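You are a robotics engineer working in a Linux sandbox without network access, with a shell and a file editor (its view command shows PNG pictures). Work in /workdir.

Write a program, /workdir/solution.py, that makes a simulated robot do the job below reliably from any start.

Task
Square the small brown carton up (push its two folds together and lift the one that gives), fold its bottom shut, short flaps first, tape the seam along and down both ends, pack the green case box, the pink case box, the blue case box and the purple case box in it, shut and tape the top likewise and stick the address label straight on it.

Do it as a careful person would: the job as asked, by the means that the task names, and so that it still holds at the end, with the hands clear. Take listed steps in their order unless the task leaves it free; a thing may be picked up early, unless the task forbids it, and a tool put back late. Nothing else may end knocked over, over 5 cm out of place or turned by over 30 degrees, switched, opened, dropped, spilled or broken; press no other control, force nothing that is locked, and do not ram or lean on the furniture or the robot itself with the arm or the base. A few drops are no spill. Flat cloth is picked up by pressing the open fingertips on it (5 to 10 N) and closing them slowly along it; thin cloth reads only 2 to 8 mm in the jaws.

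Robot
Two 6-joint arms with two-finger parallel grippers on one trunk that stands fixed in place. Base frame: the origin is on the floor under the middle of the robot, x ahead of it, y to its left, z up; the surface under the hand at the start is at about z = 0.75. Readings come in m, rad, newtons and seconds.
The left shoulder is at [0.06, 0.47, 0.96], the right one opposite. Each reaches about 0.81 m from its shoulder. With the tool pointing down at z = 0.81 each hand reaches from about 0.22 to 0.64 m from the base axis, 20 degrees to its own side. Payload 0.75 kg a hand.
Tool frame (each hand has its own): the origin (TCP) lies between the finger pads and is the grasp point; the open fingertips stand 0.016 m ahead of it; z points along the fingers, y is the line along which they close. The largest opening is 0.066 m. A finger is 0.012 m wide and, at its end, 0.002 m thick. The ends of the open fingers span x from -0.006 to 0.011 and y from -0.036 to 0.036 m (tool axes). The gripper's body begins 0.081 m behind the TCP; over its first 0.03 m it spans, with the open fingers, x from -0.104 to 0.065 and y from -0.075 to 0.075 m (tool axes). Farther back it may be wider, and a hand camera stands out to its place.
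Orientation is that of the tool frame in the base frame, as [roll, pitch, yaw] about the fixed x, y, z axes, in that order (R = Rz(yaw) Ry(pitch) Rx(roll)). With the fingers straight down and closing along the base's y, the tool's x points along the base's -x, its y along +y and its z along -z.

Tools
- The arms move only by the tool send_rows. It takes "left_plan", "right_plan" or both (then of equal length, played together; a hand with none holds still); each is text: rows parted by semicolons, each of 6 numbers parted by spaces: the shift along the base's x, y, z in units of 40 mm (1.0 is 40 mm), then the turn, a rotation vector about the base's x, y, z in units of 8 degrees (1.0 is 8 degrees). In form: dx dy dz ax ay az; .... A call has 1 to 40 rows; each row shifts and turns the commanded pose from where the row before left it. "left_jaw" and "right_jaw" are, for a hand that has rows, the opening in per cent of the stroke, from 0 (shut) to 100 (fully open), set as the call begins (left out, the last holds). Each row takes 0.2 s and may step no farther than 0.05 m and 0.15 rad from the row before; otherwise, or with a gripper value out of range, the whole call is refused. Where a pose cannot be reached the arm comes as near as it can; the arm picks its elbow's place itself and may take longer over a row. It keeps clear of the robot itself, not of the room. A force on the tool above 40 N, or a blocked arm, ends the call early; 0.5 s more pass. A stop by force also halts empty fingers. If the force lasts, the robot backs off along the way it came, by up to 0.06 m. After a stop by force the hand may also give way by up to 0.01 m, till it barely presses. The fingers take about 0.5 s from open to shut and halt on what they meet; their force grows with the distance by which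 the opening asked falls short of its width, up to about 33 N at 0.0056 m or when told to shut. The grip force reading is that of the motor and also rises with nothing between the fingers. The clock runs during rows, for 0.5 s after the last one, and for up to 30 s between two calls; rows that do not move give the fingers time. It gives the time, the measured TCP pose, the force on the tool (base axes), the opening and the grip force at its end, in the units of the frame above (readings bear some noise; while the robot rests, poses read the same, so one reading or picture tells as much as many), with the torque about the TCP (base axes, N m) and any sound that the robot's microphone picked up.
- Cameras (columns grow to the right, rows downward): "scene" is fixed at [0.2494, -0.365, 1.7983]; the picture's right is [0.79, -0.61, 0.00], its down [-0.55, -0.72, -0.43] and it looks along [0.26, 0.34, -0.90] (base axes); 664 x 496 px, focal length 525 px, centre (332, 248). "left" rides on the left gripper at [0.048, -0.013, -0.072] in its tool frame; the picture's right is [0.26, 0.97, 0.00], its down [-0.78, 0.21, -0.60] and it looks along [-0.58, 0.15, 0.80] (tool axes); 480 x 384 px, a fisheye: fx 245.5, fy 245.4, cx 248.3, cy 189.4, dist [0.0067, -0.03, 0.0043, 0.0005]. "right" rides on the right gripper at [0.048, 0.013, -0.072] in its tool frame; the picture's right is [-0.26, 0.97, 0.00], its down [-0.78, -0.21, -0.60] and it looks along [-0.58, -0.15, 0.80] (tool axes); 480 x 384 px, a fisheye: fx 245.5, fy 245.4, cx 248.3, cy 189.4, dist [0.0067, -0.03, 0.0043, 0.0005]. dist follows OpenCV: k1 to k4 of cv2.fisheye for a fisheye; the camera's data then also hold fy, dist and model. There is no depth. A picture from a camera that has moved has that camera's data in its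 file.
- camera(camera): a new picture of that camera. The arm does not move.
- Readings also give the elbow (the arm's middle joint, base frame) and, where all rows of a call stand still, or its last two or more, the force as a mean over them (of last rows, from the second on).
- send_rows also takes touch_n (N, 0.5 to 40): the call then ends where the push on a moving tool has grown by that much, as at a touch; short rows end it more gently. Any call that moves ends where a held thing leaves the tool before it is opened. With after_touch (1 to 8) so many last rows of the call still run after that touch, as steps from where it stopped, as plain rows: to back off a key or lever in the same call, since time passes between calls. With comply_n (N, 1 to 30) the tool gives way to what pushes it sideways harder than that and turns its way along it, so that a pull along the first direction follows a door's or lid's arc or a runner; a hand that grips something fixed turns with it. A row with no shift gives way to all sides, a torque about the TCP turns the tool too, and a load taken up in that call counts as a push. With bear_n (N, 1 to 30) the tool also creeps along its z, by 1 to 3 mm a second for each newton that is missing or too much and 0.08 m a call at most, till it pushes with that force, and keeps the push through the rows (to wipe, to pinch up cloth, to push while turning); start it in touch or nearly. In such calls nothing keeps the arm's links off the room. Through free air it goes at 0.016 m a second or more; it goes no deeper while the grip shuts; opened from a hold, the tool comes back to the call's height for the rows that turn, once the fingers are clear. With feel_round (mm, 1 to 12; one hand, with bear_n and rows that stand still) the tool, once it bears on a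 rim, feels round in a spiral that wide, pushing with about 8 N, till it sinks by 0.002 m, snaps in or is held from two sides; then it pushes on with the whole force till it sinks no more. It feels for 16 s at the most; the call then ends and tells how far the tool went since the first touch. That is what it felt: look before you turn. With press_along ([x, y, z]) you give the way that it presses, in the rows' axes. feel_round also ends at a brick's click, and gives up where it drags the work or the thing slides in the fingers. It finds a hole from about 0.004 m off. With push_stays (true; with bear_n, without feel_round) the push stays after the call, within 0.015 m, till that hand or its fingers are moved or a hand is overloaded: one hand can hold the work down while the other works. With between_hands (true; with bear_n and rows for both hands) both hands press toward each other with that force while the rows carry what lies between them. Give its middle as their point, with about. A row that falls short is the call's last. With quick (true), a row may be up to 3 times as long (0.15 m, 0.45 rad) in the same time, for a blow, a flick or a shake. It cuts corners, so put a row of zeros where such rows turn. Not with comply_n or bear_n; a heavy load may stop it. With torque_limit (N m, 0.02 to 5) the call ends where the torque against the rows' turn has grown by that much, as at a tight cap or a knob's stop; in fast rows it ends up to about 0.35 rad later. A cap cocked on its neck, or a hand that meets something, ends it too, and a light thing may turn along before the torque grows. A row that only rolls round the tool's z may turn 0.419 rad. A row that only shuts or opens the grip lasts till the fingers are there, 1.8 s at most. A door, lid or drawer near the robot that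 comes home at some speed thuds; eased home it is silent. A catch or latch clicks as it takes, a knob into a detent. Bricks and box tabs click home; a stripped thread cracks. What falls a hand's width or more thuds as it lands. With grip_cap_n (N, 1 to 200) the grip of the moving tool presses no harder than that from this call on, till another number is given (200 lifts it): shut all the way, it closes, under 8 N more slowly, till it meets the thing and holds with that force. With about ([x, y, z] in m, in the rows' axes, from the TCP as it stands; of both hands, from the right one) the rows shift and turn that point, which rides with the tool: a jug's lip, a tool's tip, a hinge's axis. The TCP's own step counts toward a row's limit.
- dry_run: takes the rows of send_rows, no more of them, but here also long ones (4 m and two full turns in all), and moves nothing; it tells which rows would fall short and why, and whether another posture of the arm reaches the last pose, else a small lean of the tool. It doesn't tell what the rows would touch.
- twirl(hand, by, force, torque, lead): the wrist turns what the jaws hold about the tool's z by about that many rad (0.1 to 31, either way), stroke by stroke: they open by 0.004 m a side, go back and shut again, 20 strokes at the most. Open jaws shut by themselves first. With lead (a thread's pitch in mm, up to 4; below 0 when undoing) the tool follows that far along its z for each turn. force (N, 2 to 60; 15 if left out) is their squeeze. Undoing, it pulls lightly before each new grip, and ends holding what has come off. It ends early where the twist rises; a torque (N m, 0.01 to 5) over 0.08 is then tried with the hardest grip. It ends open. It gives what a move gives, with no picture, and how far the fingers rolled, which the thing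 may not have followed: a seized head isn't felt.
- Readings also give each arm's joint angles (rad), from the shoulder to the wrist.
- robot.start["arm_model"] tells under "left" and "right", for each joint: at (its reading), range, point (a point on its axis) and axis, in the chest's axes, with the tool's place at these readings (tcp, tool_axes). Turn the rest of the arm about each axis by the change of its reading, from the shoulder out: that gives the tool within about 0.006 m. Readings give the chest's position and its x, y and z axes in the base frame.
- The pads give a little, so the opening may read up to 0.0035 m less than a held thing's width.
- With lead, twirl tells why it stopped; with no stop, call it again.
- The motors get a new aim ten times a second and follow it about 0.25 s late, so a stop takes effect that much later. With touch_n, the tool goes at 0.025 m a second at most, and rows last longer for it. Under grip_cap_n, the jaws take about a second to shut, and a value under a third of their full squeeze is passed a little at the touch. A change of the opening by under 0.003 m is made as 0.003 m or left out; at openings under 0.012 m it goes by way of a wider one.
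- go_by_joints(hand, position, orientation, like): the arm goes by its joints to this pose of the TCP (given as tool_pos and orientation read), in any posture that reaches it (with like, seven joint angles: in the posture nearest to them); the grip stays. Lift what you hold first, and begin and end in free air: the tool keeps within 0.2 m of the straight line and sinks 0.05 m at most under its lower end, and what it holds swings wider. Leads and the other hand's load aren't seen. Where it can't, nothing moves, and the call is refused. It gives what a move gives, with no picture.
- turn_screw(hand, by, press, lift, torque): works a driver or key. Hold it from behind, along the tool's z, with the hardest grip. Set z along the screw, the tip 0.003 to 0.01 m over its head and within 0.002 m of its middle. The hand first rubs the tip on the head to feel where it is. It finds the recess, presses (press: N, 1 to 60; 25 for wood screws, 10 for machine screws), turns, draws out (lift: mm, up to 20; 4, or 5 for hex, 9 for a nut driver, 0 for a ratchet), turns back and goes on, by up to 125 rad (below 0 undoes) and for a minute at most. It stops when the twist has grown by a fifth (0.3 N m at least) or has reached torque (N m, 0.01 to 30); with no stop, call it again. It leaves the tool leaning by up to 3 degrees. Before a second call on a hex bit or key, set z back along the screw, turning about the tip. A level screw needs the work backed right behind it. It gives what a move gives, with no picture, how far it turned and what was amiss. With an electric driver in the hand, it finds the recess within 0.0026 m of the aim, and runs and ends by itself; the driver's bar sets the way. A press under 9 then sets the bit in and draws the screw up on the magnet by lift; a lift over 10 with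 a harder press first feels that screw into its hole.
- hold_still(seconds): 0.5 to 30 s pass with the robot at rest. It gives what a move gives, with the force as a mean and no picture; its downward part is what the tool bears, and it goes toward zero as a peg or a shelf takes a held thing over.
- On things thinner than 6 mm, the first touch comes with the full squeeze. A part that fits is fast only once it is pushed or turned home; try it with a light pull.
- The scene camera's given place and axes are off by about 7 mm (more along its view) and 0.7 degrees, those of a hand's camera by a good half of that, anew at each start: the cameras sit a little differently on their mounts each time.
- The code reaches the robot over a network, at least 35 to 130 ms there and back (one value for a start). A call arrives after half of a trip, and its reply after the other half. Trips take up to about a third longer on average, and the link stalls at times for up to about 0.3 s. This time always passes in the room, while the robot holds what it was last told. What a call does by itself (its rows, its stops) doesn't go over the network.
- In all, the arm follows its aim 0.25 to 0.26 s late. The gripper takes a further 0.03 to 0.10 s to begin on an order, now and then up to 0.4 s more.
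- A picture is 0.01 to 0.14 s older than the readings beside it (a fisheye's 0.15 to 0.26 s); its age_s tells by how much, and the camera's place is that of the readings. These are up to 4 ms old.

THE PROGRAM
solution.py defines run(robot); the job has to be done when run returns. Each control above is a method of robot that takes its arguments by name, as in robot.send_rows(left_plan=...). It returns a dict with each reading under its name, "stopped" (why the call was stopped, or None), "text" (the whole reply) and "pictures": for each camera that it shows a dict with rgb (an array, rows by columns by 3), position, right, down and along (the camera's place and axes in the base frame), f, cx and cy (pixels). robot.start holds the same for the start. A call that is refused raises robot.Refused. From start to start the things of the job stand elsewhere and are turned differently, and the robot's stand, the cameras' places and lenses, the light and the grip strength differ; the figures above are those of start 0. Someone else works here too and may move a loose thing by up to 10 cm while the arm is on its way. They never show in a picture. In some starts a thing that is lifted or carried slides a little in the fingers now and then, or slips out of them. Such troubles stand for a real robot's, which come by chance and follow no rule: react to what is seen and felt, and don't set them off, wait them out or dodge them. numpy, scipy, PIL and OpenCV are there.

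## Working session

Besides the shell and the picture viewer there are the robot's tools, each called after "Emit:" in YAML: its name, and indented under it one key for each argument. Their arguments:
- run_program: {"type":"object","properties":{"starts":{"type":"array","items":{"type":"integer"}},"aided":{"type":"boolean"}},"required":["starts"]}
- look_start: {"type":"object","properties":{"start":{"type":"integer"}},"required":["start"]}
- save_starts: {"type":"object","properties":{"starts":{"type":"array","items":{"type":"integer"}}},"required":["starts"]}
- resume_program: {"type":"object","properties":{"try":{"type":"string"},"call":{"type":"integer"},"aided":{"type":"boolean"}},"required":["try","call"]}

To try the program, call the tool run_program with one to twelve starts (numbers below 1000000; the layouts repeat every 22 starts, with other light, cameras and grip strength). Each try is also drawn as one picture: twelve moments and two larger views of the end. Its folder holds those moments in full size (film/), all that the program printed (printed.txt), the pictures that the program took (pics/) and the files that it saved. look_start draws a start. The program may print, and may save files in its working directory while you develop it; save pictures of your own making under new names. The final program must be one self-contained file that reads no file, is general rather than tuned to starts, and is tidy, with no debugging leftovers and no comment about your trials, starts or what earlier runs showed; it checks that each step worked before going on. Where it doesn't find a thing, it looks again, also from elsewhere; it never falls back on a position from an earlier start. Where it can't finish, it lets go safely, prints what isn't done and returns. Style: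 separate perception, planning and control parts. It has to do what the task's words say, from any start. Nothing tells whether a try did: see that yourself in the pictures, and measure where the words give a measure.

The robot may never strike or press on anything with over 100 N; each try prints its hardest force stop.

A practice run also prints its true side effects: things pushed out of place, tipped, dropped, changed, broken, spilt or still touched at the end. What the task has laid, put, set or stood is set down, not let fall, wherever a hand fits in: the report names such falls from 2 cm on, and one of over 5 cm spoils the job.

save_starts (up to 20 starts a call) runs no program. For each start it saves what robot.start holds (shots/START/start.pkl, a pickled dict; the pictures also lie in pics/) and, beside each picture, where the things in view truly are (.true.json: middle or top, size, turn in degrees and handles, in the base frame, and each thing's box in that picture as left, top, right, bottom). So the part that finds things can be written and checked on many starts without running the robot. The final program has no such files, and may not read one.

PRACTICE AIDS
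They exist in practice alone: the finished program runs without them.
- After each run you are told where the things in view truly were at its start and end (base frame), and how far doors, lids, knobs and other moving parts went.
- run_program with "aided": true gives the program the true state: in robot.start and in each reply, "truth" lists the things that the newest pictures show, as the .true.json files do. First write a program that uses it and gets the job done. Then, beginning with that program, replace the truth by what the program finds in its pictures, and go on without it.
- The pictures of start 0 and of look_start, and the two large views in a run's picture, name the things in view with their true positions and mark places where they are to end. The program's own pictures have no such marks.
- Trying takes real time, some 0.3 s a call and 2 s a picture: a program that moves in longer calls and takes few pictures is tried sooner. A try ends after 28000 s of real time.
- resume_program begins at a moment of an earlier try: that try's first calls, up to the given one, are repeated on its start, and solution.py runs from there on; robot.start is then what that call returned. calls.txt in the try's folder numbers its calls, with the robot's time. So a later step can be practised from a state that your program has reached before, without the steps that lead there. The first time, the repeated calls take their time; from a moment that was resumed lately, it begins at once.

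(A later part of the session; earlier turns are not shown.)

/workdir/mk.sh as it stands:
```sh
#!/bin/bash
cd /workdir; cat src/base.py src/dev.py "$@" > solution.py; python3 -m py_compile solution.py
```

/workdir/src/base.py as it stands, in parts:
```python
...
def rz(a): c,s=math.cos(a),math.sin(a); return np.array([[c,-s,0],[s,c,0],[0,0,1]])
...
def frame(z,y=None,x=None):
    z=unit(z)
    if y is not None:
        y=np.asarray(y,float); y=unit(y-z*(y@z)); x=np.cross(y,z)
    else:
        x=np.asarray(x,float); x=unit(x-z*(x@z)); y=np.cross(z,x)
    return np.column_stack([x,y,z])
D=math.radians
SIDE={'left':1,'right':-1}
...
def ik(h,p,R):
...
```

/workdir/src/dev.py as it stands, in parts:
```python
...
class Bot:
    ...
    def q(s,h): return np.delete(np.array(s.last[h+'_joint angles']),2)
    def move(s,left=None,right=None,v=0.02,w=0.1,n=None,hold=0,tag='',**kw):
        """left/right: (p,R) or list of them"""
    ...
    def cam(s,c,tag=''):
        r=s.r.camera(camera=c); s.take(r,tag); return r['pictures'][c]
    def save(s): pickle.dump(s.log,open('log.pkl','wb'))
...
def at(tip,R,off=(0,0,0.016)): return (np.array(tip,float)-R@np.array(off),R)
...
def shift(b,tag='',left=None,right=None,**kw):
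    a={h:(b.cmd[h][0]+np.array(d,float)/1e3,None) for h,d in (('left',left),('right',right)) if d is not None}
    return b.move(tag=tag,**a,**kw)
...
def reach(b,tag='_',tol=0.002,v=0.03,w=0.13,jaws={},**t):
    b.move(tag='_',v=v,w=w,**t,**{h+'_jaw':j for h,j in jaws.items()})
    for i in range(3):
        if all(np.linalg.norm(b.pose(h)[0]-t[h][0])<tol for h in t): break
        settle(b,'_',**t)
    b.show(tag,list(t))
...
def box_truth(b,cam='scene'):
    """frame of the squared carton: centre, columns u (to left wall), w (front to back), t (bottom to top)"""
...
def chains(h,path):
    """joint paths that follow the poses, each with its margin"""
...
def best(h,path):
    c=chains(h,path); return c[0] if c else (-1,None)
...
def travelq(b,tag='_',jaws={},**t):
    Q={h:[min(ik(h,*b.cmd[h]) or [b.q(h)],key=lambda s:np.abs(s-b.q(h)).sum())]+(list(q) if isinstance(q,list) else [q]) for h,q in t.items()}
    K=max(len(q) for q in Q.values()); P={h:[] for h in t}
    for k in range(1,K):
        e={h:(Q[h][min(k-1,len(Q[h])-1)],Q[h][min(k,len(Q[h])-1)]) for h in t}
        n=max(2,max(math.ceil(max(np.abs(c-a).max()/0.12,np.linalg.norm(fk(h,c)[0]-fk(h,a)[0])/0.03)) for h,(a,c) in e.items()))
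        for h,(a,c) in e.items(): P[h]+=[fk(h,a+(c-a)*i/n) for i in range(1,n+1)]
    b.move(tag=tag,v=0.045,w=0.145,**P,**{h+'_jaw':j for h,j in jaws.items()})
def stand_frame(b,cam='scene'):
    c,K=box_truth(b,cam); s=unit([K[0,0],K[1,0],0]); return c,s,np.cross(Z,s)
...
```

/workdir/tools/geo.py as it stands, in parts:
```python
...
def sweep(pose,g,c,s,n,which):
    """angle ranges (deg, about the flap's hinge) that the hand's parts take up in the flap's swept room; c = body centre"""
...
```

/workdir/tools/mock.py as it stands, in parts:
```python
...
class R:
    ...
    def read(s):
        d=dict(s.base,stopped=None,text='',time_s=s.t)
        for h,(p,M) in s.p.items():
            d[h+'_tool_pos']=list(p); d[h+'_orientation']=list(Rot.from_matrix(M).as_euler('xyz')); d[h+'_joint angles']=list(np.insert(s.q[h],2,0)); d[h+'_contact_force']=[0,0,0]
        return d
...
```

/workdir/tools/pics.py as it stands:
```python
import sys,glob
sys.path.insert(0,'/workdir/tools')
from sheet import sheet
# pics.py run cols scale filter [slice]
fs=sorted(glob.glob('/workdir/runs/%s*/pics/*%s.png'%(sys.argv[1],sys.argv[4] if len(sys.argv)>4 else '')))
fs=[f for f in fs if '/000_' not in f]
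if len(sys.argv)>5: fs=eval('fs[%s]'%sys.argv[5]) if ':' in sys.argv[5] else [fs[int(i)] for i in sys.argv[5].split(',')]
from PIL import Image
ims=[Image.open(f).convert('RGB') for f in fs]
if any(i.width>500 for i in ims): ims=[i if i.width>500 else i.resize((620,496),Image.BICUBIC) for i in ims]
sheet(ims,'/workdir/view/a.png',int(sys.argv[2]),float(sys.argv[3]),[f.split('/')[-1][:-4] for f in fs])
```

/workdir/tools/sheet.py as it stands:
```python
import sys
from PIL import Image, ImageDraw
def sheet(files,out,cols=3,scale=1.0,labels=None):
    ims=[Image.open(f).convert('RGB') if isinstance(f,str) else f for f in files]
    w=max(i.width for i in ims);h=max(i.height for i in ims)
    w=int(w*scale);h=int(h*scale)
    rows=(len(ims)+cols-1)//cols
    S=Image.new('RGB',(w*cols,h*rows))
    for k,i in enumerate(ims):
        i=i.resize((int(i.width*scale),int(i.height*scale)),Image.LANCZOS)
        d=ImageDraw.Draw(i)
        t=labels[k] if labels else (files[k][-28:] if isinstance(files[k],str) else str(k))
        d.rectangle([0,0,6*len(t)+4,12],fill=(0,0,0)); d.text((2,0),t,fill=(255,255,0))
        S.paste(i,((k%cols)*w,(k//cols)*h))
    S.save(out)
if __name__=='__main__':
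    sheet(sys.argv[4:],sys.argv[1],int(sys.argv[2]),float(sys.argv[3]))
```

```bash
cd /workdir && cat >> src/dev.py <<'EOF'
def low(hd,tip,pit,rho=0,sg=-1,half=0.0):
    """hand that points along the level direction hd, pitched down; rho rolls the line from the lower to the upper tip up from hd x Z"""
    z=hd*math.cos(D(pit))-Z*math.sin(D(pit)); up=Z*math.cos(D(pit))+hd*math.sin(D(pit))
    y=np.cross(hd,Z)*math.cos(D(rho))+up*math.sin(D(rho))
    return at(tip,frame(z,y=sg*y),(0,-sg*half,.016))
def near(h,pose,q): return min(ik(h,*pose),key=lambda s:np.abs(s-q).sum())
EOF
cat > exp/e16.py <<'EOF'
def run(robot):
    b=Bot(robot)
    shift(b,'_',None,[-60,-120,30],n=6)
    c,s,n=stand_frame(b); top=c+Z*0.0505
    def short(h,phi,out=0.0,rho=15,nn=None,dz=0):
        e=s*SIDE[h]; a=D(phi); nrm=e*math.cos(a)+Z*math.sin(a); r=np.interp(phi,[0,90],[0.055,0.042])
        p=c+Z*(0.047+dz)+e*0.12+r*(-e*math.sin(a)+Z*math.cos(a))+nrm*(0.0035+0.003+out)
        if h=='left': return low(-e,p-n*0.033,34)
        return low(-e,p+n*(nn or 0.047),34,180-rho,1,0.034)
    print(short('right',0)[1][:,0],short('left',0)[1][:,0])
    Q={}
    for h in SIDE:
        P=[short(h,0,0.03)]+[short(h,f) for f in range(0,106,15)]+([short(h,105,rho=r) for r in range(15,111,15)] if h=='right' else [])
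        C=chains(h,P); print(h,[(round(m,2),np.degrees(q[[0,-1]]).astype(int).tolist()) for m,q in C]); Q[h]=C[0][1][0]
    pre={h:short(h,0,0.03) for h in SIDE}
    travelq(b,jaws={'left':0,'right':100},**{h:near(h,(pre[h][0]+s*SIDE[h]*0.03+Z*0.03,pre[h][1]),Q[h]) for h in SIDE}); reach(b,'pre',**pre); box_truth(b)
    def go(phis,tag,**k): b.move(tag=tag,v=0.010,w=0.06,**{h:[short(h,f,**k) for f in phis] for h in SIDE}); box_truth(b)
    go([0,15,30,45],'45'); go([60,75,90,105],'105'); go([105],'press',dz=-0.008); b.cam('left'); b.cam('right')
    for rs in ((30,45,60),(75,90,105)):
        b.move(tag='roll',w=0.08,right=[short('right',105,rho=r,nn=0.047-0.00022*(r-15),dz=-0.004) for r in rs]); box_truth(b)
    b.cam('right')
    shift(b,'out',None,-s*50+Z*18,n=6); shift(b,'out',None,-s*50+Z*30,n=3); box_truth(b)
    def long(phi,out=0,r=0.062):
        a=D(phi); nrm=n*math.cos(a)+Z*math.sin(a)
        return low(s,top+n*0.085+r*(-n*math.sin(a)+Z*math.cos(a))+nrm*(0.0035+0.004+out)-s*0.065,40,180,1)
    reach(b,'pre',jaws={'right':0},right=(long(30,0.04)[0]-s*0.08,long(0)[1])); reach(b,'pre',right=long(30,0.04))
    b.move(tag='60',v=0.01,right=[long(f) for f in (30,45,60)]); box_truth(b)
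    b.move(tag='100',v=0.01,right=[long(f) for f in (75,90,100,108)]); box_truth(b); b.cam('left'); b.cam('right')
    b.save()
EOF
./mk.sh exp/e16.py; python3 tools/mock.py 023 -2 | grep -v '^   K'
```

```text
[ 0.0433 -0.5974 -0.8008] [-0.2774  0.4855 -0.829 ]
left [(np.float64(0.18), [[48, 11, 105, 50, 12, -56], [50, 29, 89, 54, 10, -59]]), (np.float64(0.18), [[48, 11, 105, -129, -12, 123], [50, 29, 89, -125, -10, 120]])]
right [(np.float64(0.4), [[2, 29, 75, 48, 103, -103], [13, 32, 77, 52, 91, -10]]), (np.float64(0.03), [[2, 29, 75, -131, -103, 76], [13, 32, 77, -127, -91, 169]])]
pre    #4 t6 | L 398 38 997 e(0 0 0) r(0 0 0) F(0 0 0) g0.0 | R 466 -309 1004 e(0 0 0) r(0 0 0) F(0 0 0) g32.8 
45     #6 t8 | L 431 -20 981 e(0 0 0) r(0 0 0) F(0 0 0) g0.0 | R 433 -251 988 e(0 0 0) r(0 0 0) F(0 0 0) g32.8 
105    #8 t10 | L 437 -31 938 e(0 0 0) r(0 0 0) F(0 0 0) g0.0 | R 427 -240 945 e(0 0 0) r(0 0 0) F(0 0 0) g32.8 
press  #10 t11 | L 437 -31 930 e(0 0 0) r(0 0 0) F(0 0 0) g0.0 | R 427 -240 937 e(0 0 0) r(0 0 0) F(0 0 0) g32.8 
roll   #14 t14 | R 444 -218 958 e(0 0 0) r(0 0 0) F(0 0 0) g32.8 
roll   #16 t17 | R 474 -198 961 e(0 0 0) r(0 0 0) F(0 0 0) g32.8 
out    #19 t19 | R 499 -242 979 e(0 0 0) r(0 0 0) F(0 0 0) g32.8 
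out    #20 t20 | R 523 -285 1009 e(0 0 0) r(0 0 0) F(0 0 0) g32.8 
pre    #22 t23 | R 449 -310 1024 e(0 0 0) r(0 0 0) F(0 0 0) g32.8 
pre    #23 t24 | R 409 -240 1024 e(0 0 0) r(0 0 0) F(0 0 0) g32.8 
60     #24 t27 | R 462 -210 984 e(0 0 0) r(0 0 0) F(0 0 0) g32.8 
100    #26 t28 | R 471 -205 935 e(0 0 0) r(0 0 0) F(0 0 0) g32.8 
```

Emit:
resume_program:
  try: "023_start1"
  call: 69
  aided: true

```text
start 1: the program ran to its end; ended at 121 s after 35 calls; force stops 0; side effects: order carton front bottom is still touched; picture: runs/026_start1/film.png
truly, at the start (base frame, m): green case box middle [0.346, 0.102, 0.769], turned -41.0 degrees; small brown carton inside top [0.435, -0.085, 0.838], turned -90.0 degrees; pink case box middle [0.376, 0.24, 0.769], turned 170.0 degrees; blue case box middle [0.487, 0.139, 0.769], turned 90.0 degrees; purple case box middle [0.692, -0.273, 0.769], turned -83.0 degrees; address label middle [0.625, 0.16, 0.825], turned -90.0 degrees; small brown carton back bottom flap middle [0.386, -0.255, 0.762], turned to 0.0 degrees (shut 90.0, open 0.0); small brown carton front bottom flap middle [0.386, -0.085, 0.752], turned to 0.0 degrees (shut 90.0, open 0.0); small brown carton back wall middle [0.48, -0.255, 0.762], turned to 178.0 degrees (shut 90.0, open 0.0); small brown carton left bottom flap middle [0.39, -0.05, 0.759], turned to 0.0 degrees (shut 90.0, open 0.0); small brown carton left wall middle [0.48, -0.05, 0.759], turned to 2.0 degrees (shut 90.0, open 0.0); small brown carton back top flap middle [0.574, -0.255, 0.762], turned to 0.0 degrees (shut 90.0, open 0.0); small brown carton front top flap middle [0.574, -0.085, 0.752], turned to 0.0 degrees (shut 90.0, open 0.0); small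 brown carton left top flap middle [0.57, -0.05, 0.759], turned to 0.0 degrees (shut 90.0, open 0.0); red tape gun middle [0.499, -0.503, 0.779], turned 5.0 degrees; label feeder middle [0.651, 0.16, 0.787], turned -90.0 degrees
truly, at the end (base frame, m): small brown carton middle [0.472, -0.192, 0.887], turned -31.0 degrees; green case box middle [0.346, 0.102, 0.769], turned -41.0 degrees; small brown carton inside top [0.517, -0.118, 0.931], turned -31.0 degrees; pink case box middle [0.376, 0.24, 0.769], turned 170.0 degrees; blue case box middle [0.487, 0.139, 0.769], turned 90.0 degrees; purple case box middle [0.692, -0.273, 0.769], turned -83.0 degrees; address label middle [0.625, 0.16, 0.825], turned -90.0 degrees; small brown carton front bottom flap middle [0.476, -0.184, 0.979], turned to 11.6 degrees (shut 90.0, open 0.0); small brown carton left wall middle [0.428, -0.065, 0.887], turned to 77.3 degrees (shut 90.0, open 0.0); small brown carton left bottom flap middle [0.428, -0.065, 0.977], turned to -0.3 degrees (shut 90.0, open 0.0); small brown carton left top flap middle [0.428, -0.065, 0.797], turned to 0.0 degrees (shut 90.0, open 0.0); small brown carton right bottom flap middle [0.635, -0.193, 0.976], turned to 1.0 degrees (shut 90.0, open 0.0); small brown carton back wall middle [0.592, -0.066, 0.887], turned to 102.7 degrees (shut 90.0, open 0.0); small brown carton back bottom flap middle [0.592, -0.067, 0.98], turned to 1.1 degrees (shut 90.0, open 0.0); small brown carton right wall middle [0.636, -0.193, 0.886], turned to 77.3 degrees (shut 90.0, open 0.0); small brown carton front top flap middle [0.472, -0.192, 0.793], turned to -0.5 degrees (shut 90.0, open 0.0)
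truly, parts that move: small brown carton back bottom flap turns from 90 (shut) to 0 (open) degrees: 0 at the start, 0 to 1.3 on the way, 1.1 at the end; small brown carton front bottom flap turns from 90 (shut) to 0 (open) degrees: 0 at the start, 0 to 11.6 on the way, 11.6 at the end; small brown carton back wall turns from 90 (shut) to 0 (open) degrees: 178 at the start, 93.6 to 178 on the way, 102.7 at the end; small brown carton left bottom flap turns from 90 (shut) to 0 (open) degrees: 0 at the start, -0.3 to 1.8 on the way, -0.3 at the end; small brown carton left wall turns from 90 (shut) to 0 (open) degrees: 2 at the start, 2 to 86.4 on the way, 77.3 at the end; small brown carton back top flap turns from 90 (shut) to 0 (open) degrees: 0 at the start, 0 to 0.7 on the way, 0.7 at the end; small brown carton front top flap turns from 90 (shut) to 0 (open) degrees: 0 at the start, -0.5 to 1.2 on the way, -0.5 at the end; small brown carton left top flap turns from 90 (shut) to 0 (open) degrees: 0 at the start, 0 to 0 on the way, 0 at the end
   K [ 453 -125  886] psi 30 t [ 0.  0. -1.] th [86.4] bb1 fb0 ft1 lb0 rb0 rt0
[ 0.0433 -0.5974 -0.8008] [-0.2775  0.4855 -0.829 ]
left [(np.float64(0.18), [[48, 11, 105, 50, 12, -57], [50, 29, 89, 54, 10, -59]]), (np.float64(0.18), [[48, 11, 105, -129, -12, 122], [50, 29, 89, -125, -10, 120]])]
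right [(np.float64(0.4), [[2, 29, 75, 48, 103, -103], [13, 32, 77, 52, 91, -10]]), (np.float64(0.03), [[2, 29, 75, -131, -103, 76], [13, 32, 77, -127, -91, 169]])]
pre    #7 t94 | L 398 36 998 e(-1 -2 -4) r(0 0 -1) F(4 -4 1) g0.0 | R 466 -307 1005 e(3 -1 -8) r(0 2 -1) F(9 -1 -1) g65.5 
   K [ 453 -126  886] psi 30 t [ 0.  0. -1.] th [86.4] bb1 fb0 lb0 lt0 rb0 rt0
45     #9 t96 | L 431 -13 976 e(0 6 -5) r(0 1 0) F(-6 9 0) g0.0 | R 437 -253 981 e(4 -2 -8) r(-1 2 -1) F(13 1 -1) g65.5 
   K [ 451 -124  886] psi 26 t [ 0.  0. -1.] th [60.2] bb1 fb0 lb1 lt0 rb1 rt0
105    #11 t99 | L 439 -27 939 e(2 3 1) r(0 0 0) F(2 0 3) g0.0 | R 429 -242 953 e(2 -2 8) r(0 0 -1) F(2 -1 4) g65.5 
   K [ 451 -123  886] psi 28 t [-0. -0. -1.] th [49.7] bb1 fb0 lb1 lt0 rb1 rt0
press  #13 t100 | L 439 -28 935 e(2 1 5) r(-1 0 0) F(1 0 5) g0.0 | R 429 -242 945 e(2 -2 8) r(0 0 -1) F(2 -1 4) g65.5 
   K [ 451 -123  886] psi 28 t [ 0.  0. -1.] th [49.4] bb1 fb0 lb1 lt0 rb1 rt0
roll   #17 t103 | R 444 -220 962 e(1 -3 4) r(-1 0 -1) F(-12 -4 -1) g65.9 
   K [ 454 -122  886] psi 30 t [-0. -0. -1.] th [48.0] bb1 fb0 lb1 lt0 rb1 rt0
roll   #19 t106 | R 474 -201 964 e(0 -3 3) r(-1 0 0) F(-14 -4 0) g65.5 
   K [ 505 -114  890] psi 51 t [-0.05 -0.05 -1.  ] th [53.3] bb1 fb0 ft0 lb1 lt0 rb1
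out    #22 t108 | R 498 -238 983 e(-1 3 4) r(-1 0 0) F(-16 -1 -2) g65.5 
out    #23 t109 | R 522 -284 1012 e(-1 0 3) r(-1 0 0) F(-17 -1 -4) g65.5 
   K [ 524 -146  887] psi 57 t [ 0.   -0.02 -1.  ] th [71.3] bb1 bt0 fb0 lb1 lt0 rb1
pre    #26 t114 | R 450 -310 1025 e(3 -1 -4) r(0 2 -1) F(14 0 2) g0.0 
pre    #29 t116 | R 409 -238 1025 e(4 0 -4) r(0 2 -1) F(11 2 0) g0.0 
60     #30 t119 | R 459 -212 989 e(-2 -2 4) r(0 0 0) F(-12 -4 -1) g0.0 
   K [ 522 -142  886] psi 58 t [-0.02 -0.   -1.  ] th [71.3] bb1 fb1 ft0 lb1 lt0 rb1
100    #32 t121 | R 475 -196 978 e(4 9 43) r(4 -6 1) F(5 3 28) g0.0 
   K [ 530 -129  886] psi 54 t [-0.01 -0.   -1.  ] th [77.3] bb1 fb11 ft0 lb0 lt0 rb1
```

```bash
cd /workdir
cat > exp/e16.py <<'EOF'
def run(robot):
    b=Bot(robot)
    shift(b,'_',None,[-60,-120,30],n=6)
    c,s,n=stand_frame(b); top=c+Z*0.0505
    def short(h,phi,out=0.0,rho=None,nn=0.047,dz=0):
        e=s*SIDE[h]; a=D(phi); nrm=e*math.cos(a)+Z*math.sin(a); r=np.interp(phi,[0,90],[0.06,0.042])
        p=c+Z*(0.047+dz)+e*0.12+r*(-e*math.sin(a)+Z*math.cos(a))+nrm*(0.0035+0.003+out)
        if rho is None: return low(-e,p-n*0.040,34)
        return low(-e,p+n*nn,34,180-rho,1,0.034)
    Q={}
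    for h in SIDE:
        P=[short(h,0,0.03)]+[short(h,f) for f in range(0,106,15)]+([short(h,105,rho=r) for r in range(15,111,15)] if h=='right' else [])
        Q[h]=chains(h,P)[0][1][0]
    pre={h:short(h,0,0.03) for h in SIDE}
    travelq(b,jaws={'left':45,'right':45},**{h:near(h,(pre[h][0]+s*SIDE[h]*0.03+Z*0.03,pre[h][1]),Q[h]) for h in SIDE}); reach(b,'pre',**pre)
    def go(phis,tag,**k): b.move(tag=tag,v=0.010,w=0.06,**{h:[short(h,f,**k) for f in phis] for h in SIDE}); box_truth(b)
    go([0,15,30,45],'45'); go([60,75,90,105],'105'); go([105],'press',dz=-0.016); b.cam('left'); b.cam('right')
    c,s,n=stand_frame(b); top=c+Z*0.0505
    b.move(tag='_',right=[short('right',f) for f in (90,70,50)]+[short('right',40,0.04),short('right',10,0.07)],v=0.015)
    b.move(tag='_',right=short('right',10,0.07,rho=15),right_jaw=100); reach(b,'fork',right=short('right',40,0.02,rho=15)); box_truth(b); b.cam('right')
    b.move(tag='fork',v=0.01,right=[short('right',f,rho=15) for f in (50,70,90,105)]+[short('right',105,rho=15,dz=-0.016)]); box_truth(b)
    for rs in ((30,45,60),(75,90,105)):
        b.move(tag='roll',w=0.08,right=[short('right',105,rho=r,nn=0.047-0.00022*(r-15),dz=-0.014) for r in rs]); box_truth(b)
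    b.cam('right')
    shift(b,'out',None,-s*10+Z*18,n=2); shift(b,'out',None,-s*45+Z*25,n=6); shift(b,'out',None,-s*50+Z*30,n=3)
    c,s,n=stand_frame(b); top=c+Z*0.0505
    def long(phi,out=0,r=0.062):
        a=D(phi); nrm=n*math.cos(a)+Z*math.sin(a)
        return low(-n,top+n*0.085+r*(-n*math.sin(a)+Z*math.cos(a))+nrm*(0.0035+0.004+out)+s*0.0,50)
    q=best('right',[long(20,0.04)]+[long(f) for f in (30,60,90)])[1][0]
    shift(b,'_',None,n*80+Z*40,n=4); travelq(b,jaws={'right':60},right=near('right',(long(20,0.04)[0]+Z*0.04,long(0)[1]),q)); reach(b,'pre',right=long(20,0.03))
    b.move(tag='60',v=0.01,right=[long(f) for f in (30,45,60)]); box_truth(b)
    b.move(tag='100',v=0.01,right=[long(f) for f in (75,90,100,112)]); box_truth(b); b.cam('left'); b.cam('right')
    b.save()
EOF
./mk.sh exp/e16.py; python3 tools/mock.py 023 -2 | grep '!!\|Error\|100'
```

```text
Traceback (most recent call last):
  File "/workdir/tools/mock.py", line 41, in <module>
    import runpy; runpy.run_path('/workdir/solution.py')['run'](R())
                  ~~~~~~~~~~~~~~~~~~~~~~~~~~~~~~~~~~~~~~~~~~~~~^^^^^
  File "/workdir/solution.py", line 269, in run
    Q[h]=chains(h,P)[0][1][0]
         ~~~~~~~~~~~^^^
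IndexError: list index out of range
```

Emit:
resume_program:
  try: "023_start1"
  call: 69
  aided: true

```text
start 1: the program crashed; ended at 87 s after 2 calls; force stops 0; side effects: none; picture: runs/027_start1/film.png
truly, at the start (base frame, m): green case box middle [0.346, 0.102, 0.769], turned -41.0 degrees; small brown carton inside top [0.435, -0.085, 0.838], turned -90.0 degrees; pink case box middle [0.376, 0.24, 0.769], turned 170.0 degrees; blue case box middle [0.487, 0.139, 0.769], turned 90.0 degrees; purple case box middle [0.692, -0.273, 0.769], turned -83.0 degrees; address label middle [0.625, 0.16, 0.825], turned -90.0 degrees; small brown carton back bottom flap middle [0.386, -0.255, 0.762], turned to 0.0 degrees (shut 90.0, open 0.0); small brown carton front bottom flap middle [0.386, -0.085, 0.752], turned to 0.0 degrees (shut 90.0, open 0.0); small brown carton back wall middle [0.48, -0.255, 0.762], turned to 178.0 degrees (shut 90.0, open 0.0); small brown carton left bottom flap middle [0.39, -0.05, 0.759], turned to 0.0 degrees (shut 90.0, open 0.0); small brown carton left wall middle [0.48, -0.05, 0.759], turned to 2.0 degrees (shut 90.0, open 0.0); small brown carton back top flap middle [0.574, -0.255, 0.762], turned to 0.0 degrees (shut 90.0, open 0.0); small brown carton front top flap middle [0.574, -0.085, 0.752], turned to 0.0 degrees (shut 90.0, open 0.0); small brown carton left top flap middle [0.57, -0.05, 0.759], turned to 0.0 degrees (shut 90.0, open 0.0); red tape gun middle [0.499, -0.503, 0.779], turned 5.0 degrees; label feeder middle [0.651, 0.16, 0.787], turned -90.0 degrees
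truly, at the end (base frame, m): small brown carton middle [0.376, -0.166, 0.886], turned -59.0 degrees; green case box middle [0.346, 0.102, 0.769], turned -41.0 degrees; small brown carton inside top [0.451, -0.121, 0.931], turned -59.0 degrees; pink case box middle [0.376, 0.24, 0.769], turned 170.0 degrees; blue case box middle [0.487, 0.139, 0.769], turned 90.0 degrees; purple case box middle [0.692, -0.273, 0.769], turned -83.0 degrees; address label middle [0.625, 0.16, 0.825], turned -90.0 degrees; small brown carton right bottom flap middle [0.516, -0.23, 0.976], turned to 0.0 degrees (shut 90.0, open 0.0); small brown carton front bottom flap middle [0.376, -0.166, 0.98], turned to 0.1 degrees (shut 90.0, open 0.0); small brown carton back bottom flap middle [0.529, -0.086, 0.98], turned to 1.3 degrees (shut 90.0, open 0.0); small brown carton right wall middle [0.516, -0.23, 0.886], turned to 86.4 degrees (shut 90.0, open 0.0); small brown carton left bottom flap middle [0.391, -0.021, 0.976], turned to 0.0 degrees (shut 90.0, open 0.0); small brown carton back wall middle [0.53, -0.086, 0.886], turned to 93.6 degrees (shut 90.0, open 0.0); small brown carton left wall middle [0.391, -0.021, 0.886], turned to 86.4 degrees (shut 90.0, open 0.0); small brown carton right top flap middle [0.516, -0.23, 0.797], turned to -0.0 degrees (shut 90.0, open 0.0); small brown carton front top flap middle [0.377, -0.165, 0.793], turned to 1.2 degrees (shut 90.0, open 0.0)
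truly, parts that move: small brown carton back bottom flap turns from 90 (shut) to 0 (open) degrees: 0 at the start, 0 to 1.3 on the way, 1.3 at the end; small brown carton front bottom flap turns from 90 (shut) to 0 (open) degrees: 0 at the start, 0 to 0.1 on the way, 0.1 at the end; small brown carton back wall turns from 90 (shut) to 0 (open) degrees: 178 at the start, 93.6 to 178 on the way, 93.6 at the end; small brown carton left bottom flap turns from 90 (shut) to 0 (open) degrees: 0 at the start, 0 to 0 on the way, 0 at the end; small brown carton left wall turns from 90 (shut) to 0 (open) degrees: 2 at the start, 2 to 86.4 on the way, 86.4 at the end; small brown carton back top flap turns from 90 (shut) to 0 (open) degrees: 0 at the start, 0 to 0.7 on the way, 0.7 at the end; small brown carton front top flap turns from 90 (shut) to 0 (open) degrees: 0 at the start, 0 to 1.2 on the way, 1.2 at the end; small brown carton left top flap turns from 90 (shut) to 0 (open) degrees: 0 at the start, 0 to 0 on the way, 0 at the end
   K [ 453 -125  886] psi 30 t [ 0.  0. -1.] th [86.4] bb1 fb0 ft1 lb0 rb0 rt0
Traceback (most recent call last):
  File "solution.py", line 269, in run
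    Q[h]=chains(h,P)[0][1][0]
         ~~~~~~~~~~~^^^
IndexError: list index out of range
```

```bash
cd /workdir && cat > /tmp/a.py <<'EOF'
exec(open('/workdir/tools/geo.py').read())
c=np.array([.454,-.126,.886]); s=rz(D(30))@Y; n=np.cross(Z,s)
def short(h,phi,out=0.0,rho=None,nn=0.047,dz=0):
        e=s*SIDE[h]; a=D(phi); nrm=e*math.cos(a)+Z*math.sin(a); r=np.interp(phi,[0,90],[0.06,0.042])
        p=c+Z*(0.047+dz)+e*0.12+r*(-e*math.sin(a)+Z*math.cos(a))+nrm*(0.0035+0.003+out)
        if rho is None: return low(-e,p-n*0.040,34)
        return low(-e,p+n*nn,34,180-rho,1,0.034)
for h in SIDE:
  for f in (0,30,60,105): print(h,f,[np.degrees(q).astype(int) for q in ik(h,*short(h,f))])
print([np.degrees(q).astype(int) for q in ik(h,*short(h,f,rho=15))])
EOF
python3 /tmp/a.py
```

```text
left 0 [array([ 48,  15,  97,  40,  14, -46]), array([  48,   15,   97, -139,  -14,  133])]
left 30 [array([ 49,  21,  90,  36,  15, -41]), array([  49,   21,   90, -143,  -15,  138])]
left 60 [array([ 49,  25,  87,  38,  13, -43]), array([  49,   25,   87, -141,  -13,  136])]
left 105 [array([ 49,  29,  88,  54,  10, -60]), array([  49,   29,   88, -125,  -10,  119])]
right 0 []
right 30 [array([ 12,  55,  29,  55, 107, -96])]
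right 60 [array([  13,   53,   38,   54,  102, -100]), array([  13,   53,   38, -125, -102,   79])]
right 105 [array([  14,   53,   43,   53,   98, -105]), array([  14,   53,   43, -126,  -98,   74])]
[array([  10,   27,   89,   51,   88, -108]), array([  10,   27,   89, -128,  -88,   71])]
```

```bash
cd /workdir && cat > exp/e16.py <<'EOF'
def run(robot):
    b=Bot(robot)
    shift(b,'_',None,[-60,-120,30],n=6)
    c,s,n=stand_frame(b); top=c+Z*0.0505
    def short(h,phi,out=0.0,rho=None,nn=0.047,dz=0):
        e=s*SIDE[h]; a=D(phi); nrm=e*math.cos(a)+Z*math.sin(a); r=np.interp(phi,[0,90],[0.06,0.042])
        p=c+Z*(0.047+dz)+e*0.12+r*(-e*math.sin(a)+Z*math.cos(a))+nrm*(0.0035+0.003+out)
        if rho is None: return low(-e,p+n*0.030,34)
        return low(rz(D(-6))@-e,p-n*nn,34,180-rho,1,0.034)
    Q={}
    for h in SIDE:
        P=[short(h,0,0.03)]+[short(h,f) for f in range(0,106,15)]+([short(h,105,rho=r) for r in range(15,111,15)] if h=='left' else [])
        Q[h]=[q for m,q in chains(h,P) if q[0,4]>0][0][0]
    pre={h:short(h,0,0.03) for h in SIDE}
    travelq(b,jaws={'left':45,'right':45},**{h:near(h,(pre[h][0]+s*SIDE[h]*0.03+Z*0.03,pre[h][1]),Q[h]) for h in SIDE}); reach(b,'pre',**pre)
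    def go(phis,tag,**k): b.move(tag=tag,v=0.010,w=0.06,**{h:[short(h,f,**k) for f in phis] for h in SIDE}); box_truth(b)
    go([0,15,30,45],'45'); go([60,75,90,105],'105'); go([105],'press',dz=-0.016); b.cam('left'); b.cam('right')
    c,s,n=stand_frame(b); top=c+Z*0.0505
    b.move(tag='_',left=[short('left',f) for f in (90,70,50)]+[short('left',40,0.04),short('left',10,0.07)],v=0.015)
    b.move(tag='_',left=short('left',10,0.07,rho=15),left_jaw=100); reach(b,'fork',left=short('left',40,0.02,rho=15)); box_truth(b); b.cam('left')
    b.move(tag='fork',v=0.01,left=[short('left',f,rho=15) for f in (50,70,90,105)]+[short('left',105,rho=15,dz=-0.016)]); box_truth(b)
    for rs in ((30,45,60),(75,90,105),(85,)):
        b.move(tag='roll',w=0.08,left=[short('left',105,rho=r,nn=0.047-0.00022*(r-15),dz=-0.014) for r in rs]); box_truth(b)
    b.cam('left')
    shift(b,'_',None,-s*10+Z*30,n=3); shift(b,'out',None,-s*70+Z*60,n=6)
    c,s,n=stand_frame(b); top=c+Z*0.0505
    def flap(e,phi,out,r): a=D(phi); return top+e*0.085+r*(-e*math.sin(a)+Z*math.cos(a))+(e*math.cos(a)+Z*math.sin(a))*(0.0075+out)
    def long(phi,out=0): return low(-n,flap(n,phi,out,0.062)+s*0.0,55)
    q=[q for m,q in chains('right',[long(0,0.04)]+[long(f) for f in (30,60,90)]) if q[0,4]>0][0][0]
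    shift(b,'_',None,n*80+Z*30,n=4); travelq(b,jaws={'right':60},right=near('right',(long(0,0.04)[0]+Z*0.04,long(0)[1]),q)); reach(b,'pre',right=long(0,0.03))
    b.move(tag='60',v=0.01,right=[long(f) for f in (0,15,30,45,60)]); box_truth(b)
    b.move(tag='100',v=0.01,right=[long(f) for f in (75,90,100,112)]); box_truth(b); b.cam('left'); b.cam('right')
    shift(b,'_',s*10+Z*18,n=2); shift(b,'_',s*45+Z*25,n=6); shift(b,'out',s*50+Z*50,n=3)
    c,s,n=stand_frame(b); top=c+Z*0.0505
    def far(phi,out=0,dz=0): return low(rz(D(-6))@-s,flap(-n,phi,out,0.052)+s*0.085+Z*dz,42,180,1,0.034)
    reach(b,'pre',left=(far(30,0.02)[0]+Z*0.05+s*0.03,far(0)[1])); reach(b,'pre',left=far(30,0.02))
    b.move(tag='far',v=0.01,left=[far(f) for f in (30,45,60,75,90)]+[far(90,dz=-0.022)]); box_truth(b); b.cam('left')
    shift(b,'out',None,n*40+Z*80,n=5); box_truth(b); b.cam('right')
    b.save()
EOF
./mk.sh exp/e16.py; python3 tools/mock.py 023 -2 | grep '!!\|Error\|far'
```

```text
Traceback (most recent call last):
  File "/workdir/tools/mock.py", line 41, in <module>
    import runpy; runpy.run_path('/workdir/solution.py')['run'](R())
                  ~~~~~~~~~~~~~~~~~~~~~~~~~~~~~~~~~~~~~~~~~~~~~^^^^^
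  File "/workdir/solution.py", line 269, in run
    Q[h]=[q for m,q in chains(h,P) if q[0,4]>0][0][0]
         ~~~~~~~~~~~~~~~~~~~~~~~~~~~~~~~~~~~~~~^^^
IndexError: list index out of range
```

```bash
cd /workdir && cat > /tmp/a.py <<'EOF'
exec(open('/workdir/tools/geo.py').read())
c=np.array([.454,-.126,.886]); s=rz(D(30))@Y; n=np.cross(Z,s)
def short(h,phi,out=0.0,rho=None,nn=0.047,dz=0):
        e=s*SIDE[h]; a=D(phi); nrm=e*math.cos(a)+Z*math.sin(a); r=np.interp(phi,[0,90],[0.06,0.042])
        p=c+Z*(0.047+dz)+e*0.12+r*(-e*math.sin(a)+Z*math.cos(a))+nrm*(0.0035+0.003+out)
        if rho is None: return low(-e,p+n*0.030,34)
        return low(rz(D(-6))@-e,p-n*nn,34,180-rho,1,0.034)
for h in SIDE:
  for f in (0,30,60,105): print(h,f,[np.degrees(q).astype(int) for q in ik(h,*short(h,f))][:1])
for r in (15,45,75,105):
  p=short('left',105,rho=r,nn=0.047-0.00022*(r-15)); print([np.degrees(q).astype(int) for q in ik('left',*p)][:1],np.round(p[1][:,0],1),sweep(p,.066,c,s,n,'F'))
EOF
python3 /tmp/a.py
```

```text
left 0 [array([58, 14, 99,  8, 10, -9])]
left 30 [array([58, 20, 92,  7, 11, -8])]
left 60 [array([58, 24, 89,  8,  9, -9])]
left 105 [array([ 58,  28,  91,  16,   4, -17])]
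right 0 [array([   7,   37,   62,   51,  103, -111])]
right 30 [array([   9,   35,   67,   51,   98, -112])]
right 60 [array([  11,   35,   71,   52,   94, -114])]
right 105 [array([  12,   37,   74,   52,   91, -118])]
[array([ 43,  32,  81,  58,  22, -84])] [ 0.   0.6 -0.8] {'f+': (-87, -20, 83, 26), 'f-': (45, 115, 37, 32), 'rail': (-21, -19, 81, 81)}
[array([  45,   32,   79,   52,   21, -107])] [ 0.5  0.6 -0.6] {'f+': (-31, 13, 35, 28), 'f-': (60, 111, 43, 30), 'rail': (-11, 14, 83, 80)}
[array([  47,   31,   79,   47,   20, -130])] [ 0.8  0.5 -0.2] {'f+': (3, 46, 64, 55), 'f-': (71, 107, 47, 31), 'eye': (-23, 7, 85, 81)}
[array([  50,   30,   81,   45,   18, -157])] [0.9 0.3 0.2] {'f-': (54, 102, 64, 32), 'eye': (0, 11, 79, 79)}
```

```bash
cd /workdir && python3 - <<'EOF'
s=open('exp/e16.py').read()
s=s.replace("if rho is None: return low(-e,p+n*0.030,34)","if rho is None: return low(rz(D(-8*(h=='left')))@-e,p+n*0.030,34)")
s=s.replace("+([short(h,105,rho=r) for r in range(15,111,15)] if h=='left' else [])","")
s=s.replace("((30,45,60),(75,90,105),(85,))","((30,45,60),(75,92))").replace("0.00022","0.00012")
open('exp/e16.py','w').write(s)
EOF
./mk.sh exp/e16.py; python3 tools/mock.py 023 -2 | grep '!!\|Error\|far'
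```

```text
far    #44 t51 | L 466 -11 933 e(0 0 0) r(0 0 0) F(0 0 0) g0.0 
```

Emit:
resume_program:
  try: "023_start1"
  call: 69
  aided: true

```text
start 1: the program ran to its end; ended at 156 s after 62 calls; force stops 0; side effects: none; picture: runs/028_start1/film.png
truly, at the start (base frame, m): green case box middle [0.346, 0.102, 0.769], turned -41.0 degrees; small brown carton inside top [0.435, -0.085, 0.838], turned -90.0 degrees; pink case box middle [0.376, 0.24, 0.769], turned 170.0 degrees; blue case box middle [0.487, 0.139, 0.769], turned 90.0 degrees; purple case box middle [0.692, -0.273, 0.769], turned -83.0 degrees; address label middle [0.625, 0.16, 0.825], turned -90.0 degrees; small brown carton back bottom flap middle [0.386, -0.255, 0.762], turned to 0.0 degrees (shut 90.0, open 0.0); small brown carton front bottom flap middle [0.386, -0.085, 0.752], turned to 0.0 degrees (shut 90.0, open 0.0); small brown carton back wall middle [0.48, -0.255, 0.762], turned to 178.0 degrees (shut 90.0, open 0.0); small brown carton left bottom flap middle [0.39, -0.05, 0.759], turned to 0.0 degrees (shut 90.0, open 0.0); small brown carton left wall middle [0.48, -0.05, 0.759], turned to 2.0 degrees (shut 90.0, open 0.0); small brown carton back top flap middle [0.574, -0.255, 0.762], turned to 0.0 degrees (shut 90.0, open 0.0); small brown carton front top flap middle [0.574, -0.085, 0.752], turned to 0.0 degrees (shut 90.0, open 0.0); small brown carton left top flap middle [0.57, -0.05, 0.759], turned to 0.0 degrees (shut 90.0, open 0.0); red tape gun middle [0.499, -0.503, 0.779], turned 5.0 degrees; label feeder middle [0.651, 0.16, 0.787], turned -90.0 degrees
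truly, at the end (base frame, m): small brown carton middle [0.397, -0.053, 0.886], turned -70.0 degrees; green case box middle [0.338, 0.117, 0.769], turned -40.0 degrees; small brown carton inside top [0.478, -0.023, 0.931], turned -70.0 degrees; pink case box middle [0.376, 0.24, 0.769], turned 170.0 degrees; blue case box middle [0.478, 0.167, 0.769], turned 102.0 degrees; purple case box middle [0.692, -0.273, 0.769], turned -83.0 degrees; address label middle [0.625, 0.16, 0.825], turned -90.0 degrees; small brown carton front bottom flap middle [0.398, -0.052, 0.98], turned to 1.4 degrees (shut 90.0, open 0.0); small brown carton back bottom flap middle [0.552, 0.006, 0.98], turned to 9.8 degrees (shut 90.0, open 0.0); small brown carton right bottom flap middle [0.505, -0.098, 0.946], turned to 73.1 degrees (shut 90.0, open 0.0); small brown carton back wall middle [0.559, 0.008, 0.886], turned to 89.5 degrees (shut 90.0, open 0.0); small brown carton left bottom flap middle [0.451, 0.053, 0.942], turned to 78.9 degrees (shut 90.0, open 0.0); small brown carton left wall middle [0.436, 0.092, 0.886], turned to 90.4 degrees (shut 90.0, open 0.0); label feeder middle [0.651, 0.16, 0.787], turned -90.0 degrees; small brown carton right wall middle [0.52, -0.137, 0.886], turned to 90.4 degrees (shut 90.0, open 0.0); small brown carton back top flap middle [0.559, 0.008, 0.793], turned to 0.2 degrees (shut 90.0, open 0.0)
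truly, parts that move: small brown carton back bottom flap turns from 90 (shut) to 0 (open) degrees: 0 at the start, -5.7 to 26.1 on the way, 9.8 at the end; small brown carton front bottom flap turns from 90 (shut) to 0 (open) degrees: 0 at the start, -7.5 to 9.9 on the way, 1.4 at the end; small brown carton back wall turns from 90 (shut) to 0 (open) degrees: 178 at the start, 87.8 to 178 on the way, 89.5 at the end; small brown carton left bottom flap turns from 90 (shut) to 0 (open) degrees: 0 at the start, 0 to 102.4 on the way, 78.9 at the end; small brown carton left wall turns from 90 (shut) to 0 (open) degrees: 2 at the start, 2 to 92.1 on the way, 90.4 at the end; small brown carton back top flap turns from 90 (shut) to 0 (open) degrees: 0 at the start, -4.2 to 13.4 on the way, 0.2 at the end; small brown carton front top flap turns from 90 (shut) to 0 (open) degrees: 0 at the start, -7.6 to 3.1 on the way, -7.6 at the end; small brown carton left top flap turns from 90 (shut) to 0 (open) degrees: 0 at the start, 0 to 0.1 on the way, 0.1 at the end
0 -7) r(-1 2 -2) F(17 -5 2) g29.5 
   K [ 452 -122  886] psi 29 t [-0. -0. -1.] th [83.5] bb0 fb-2 lb35 lt0 rb18 rt0
105    #8 t97 | L 387 -62 962 e(3 -1 25) r(-2 -1 0) F(-2 7 14) g29.9 | R 480 -224 959 e(8 -5 22) r(2 -1 -2) F(12 -5 18) g29.5 
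   K [ 455 -122  886] psi 29 t [-0.  0. -1.] th [85.0] bb-4 fb-7 lb68 lt0 rb58 rt0
press  #10 t98 | L 389 -63 960 e(5 -3 39) r(-3 -2 0) F(-3 8 18) g29.9 | R 480 -223 954 e(8 -4 33) r(2 -1 -2) F(8 -7 24) g29.5 
   K [ 456 -122  886] psi 29 t [-0. -0. -1.] th [85.8] bb-5 fb-7 lb72 lt0 rb68 rt0
   K [ 456 -122  886] psi 29 t [-0. -0. -1.] th [85.8] bb-5 fb-7 lb72 lt0 rb69 rt0
fork   #20 t107 | L 472 14 1000 e(2 -3 -22) r(1 2 -1) F(12 -8 -1) g65.9 
   K [ 456 -120  886] psi 29 t [ 0.  0. -1.] th [87.8] bb-1 fb-1 ft0 lb45 rb108 rt0
fork   #23 t110 | L 487 -12 942 e(1 -1 13) r(-1 0 0) F(4 -2 7) g65.9 
   K [ 456 -121  886] psi 29 t [ 0. -0. -1.] th [87.8] bb-1 bt2 fb-1 lb102 rb109 rt0
roll   #25 t113 | L 470 -33 958 e(-1 -2 10) r(-2 3 1) F(-2 3 12) g65.2 
   K [ 457 -119  886] psi 29 t [ 0.  0. -1.] th [87.8] bb8 fb-1 ft-1 lb97 rb110 rt0
roll   #27 t116 | L 462 -40 960 e(10 2 8) r(-1 2 2) F(10 -6 10) g64.8 
   K [ 447 -126  886] psi 27 t [ 0. -0. -1.] th [89.6] bb25 bt-1 fb-1 lb97 rb110 rt0
out    #31 t119 | R 511 -288 1014 e(0 1 3) r(0 1 -1) F(-16 -1 -3) g29.5 
   K [ 446 -127  886] psi 27 t [-0.  0. -1.] th [90.1] bb26 bt-1 fb-1 lb97 lt0 rb84
pre    #38 t129 | R 329 -184 1014 e(-6 7 20) r(-1 -2 2) F(-12 -2 18) g42.8 
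  STOP stopped in row 12 (left hand): the arm was blocked (hand on something outside); the commanded pose is now the measured one
60     #39 t132 | R 402 -152 1010 e(0 0 0) r(0 0 0) F(1 0 2) g44.3 
   K [466 -47 886] psi 10 t [-0.01 -0.   -1.  ] th [90.5] bb18 bt13 fb9 lb93 lt0 rb80
100    #41 t135 | R 422 -146 956 e(6 -5 23) r(0 -2 0) F(-4 -8 19) g42.5 
   K [492 -33 886] psi 14 t [ 0.  0. -1.] th [90.8] bb21 bt2 fb3 lb93 rb81 rt0
out    #47 t139 | L 478 103 1052 e(73 51 7) r(0 1 9) F(8 -6 0) g65.9 
   K [480 -22 886] psi 20 t [ 0.  0. -1.] th [90.5] bb10 fb1 ft-7 lb79 rb73 rt0
pre    #52 t145 | L 547 134 1056 e(72 55 -7) r(8 7 4) F(1 0 -3) g65.9 
pre    #56 t150 | L 558 106 1009 e(71 56 -9) r(8 7 5) F(2 -1 -4) g65.9 
far    #57 t154 | L 579 146 937 e(68 57 4) r(8 6 4) F(12 -5 1) g65.9 
   K [480 -21 886] psi 20 t [-0.  0. -1.] th [90.5] bb9 fb1 lb79 rb73 rt0
out    #60 t156 | R 377 -159 1003 e(-1 -3 -11) r(-1 1 -1) F(0 -2 -6) g41.0 
   K [478 -22 886] psi 20 t [-0.  0. -1.] th [90.4] bb9 bt0 fb1 lb78 rb73
```

```bash
cd /workdir && ls runs/028_start1/pics/*.png | sed 's/.*\///' | tr '\n' ' ' && python3 tools/pics.py 028 3 0.8 '' 4,5,6,9,12,13,14,15,16
```

```text
090_scene.png 096_scene.png 098_scene.png 100_scene.png 101_left.png 102_right.png 103_scene.png 111_scene.png 112_left.png 114_scene.png 116_scene.png 118_scene.png 119_left.png 122_scene.png 131_scene.png 133_scene.png 134_left.png 135_right.png 139_scene.png 150_scene.png 151_left.png 153_scene.png 154_right.png 
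```

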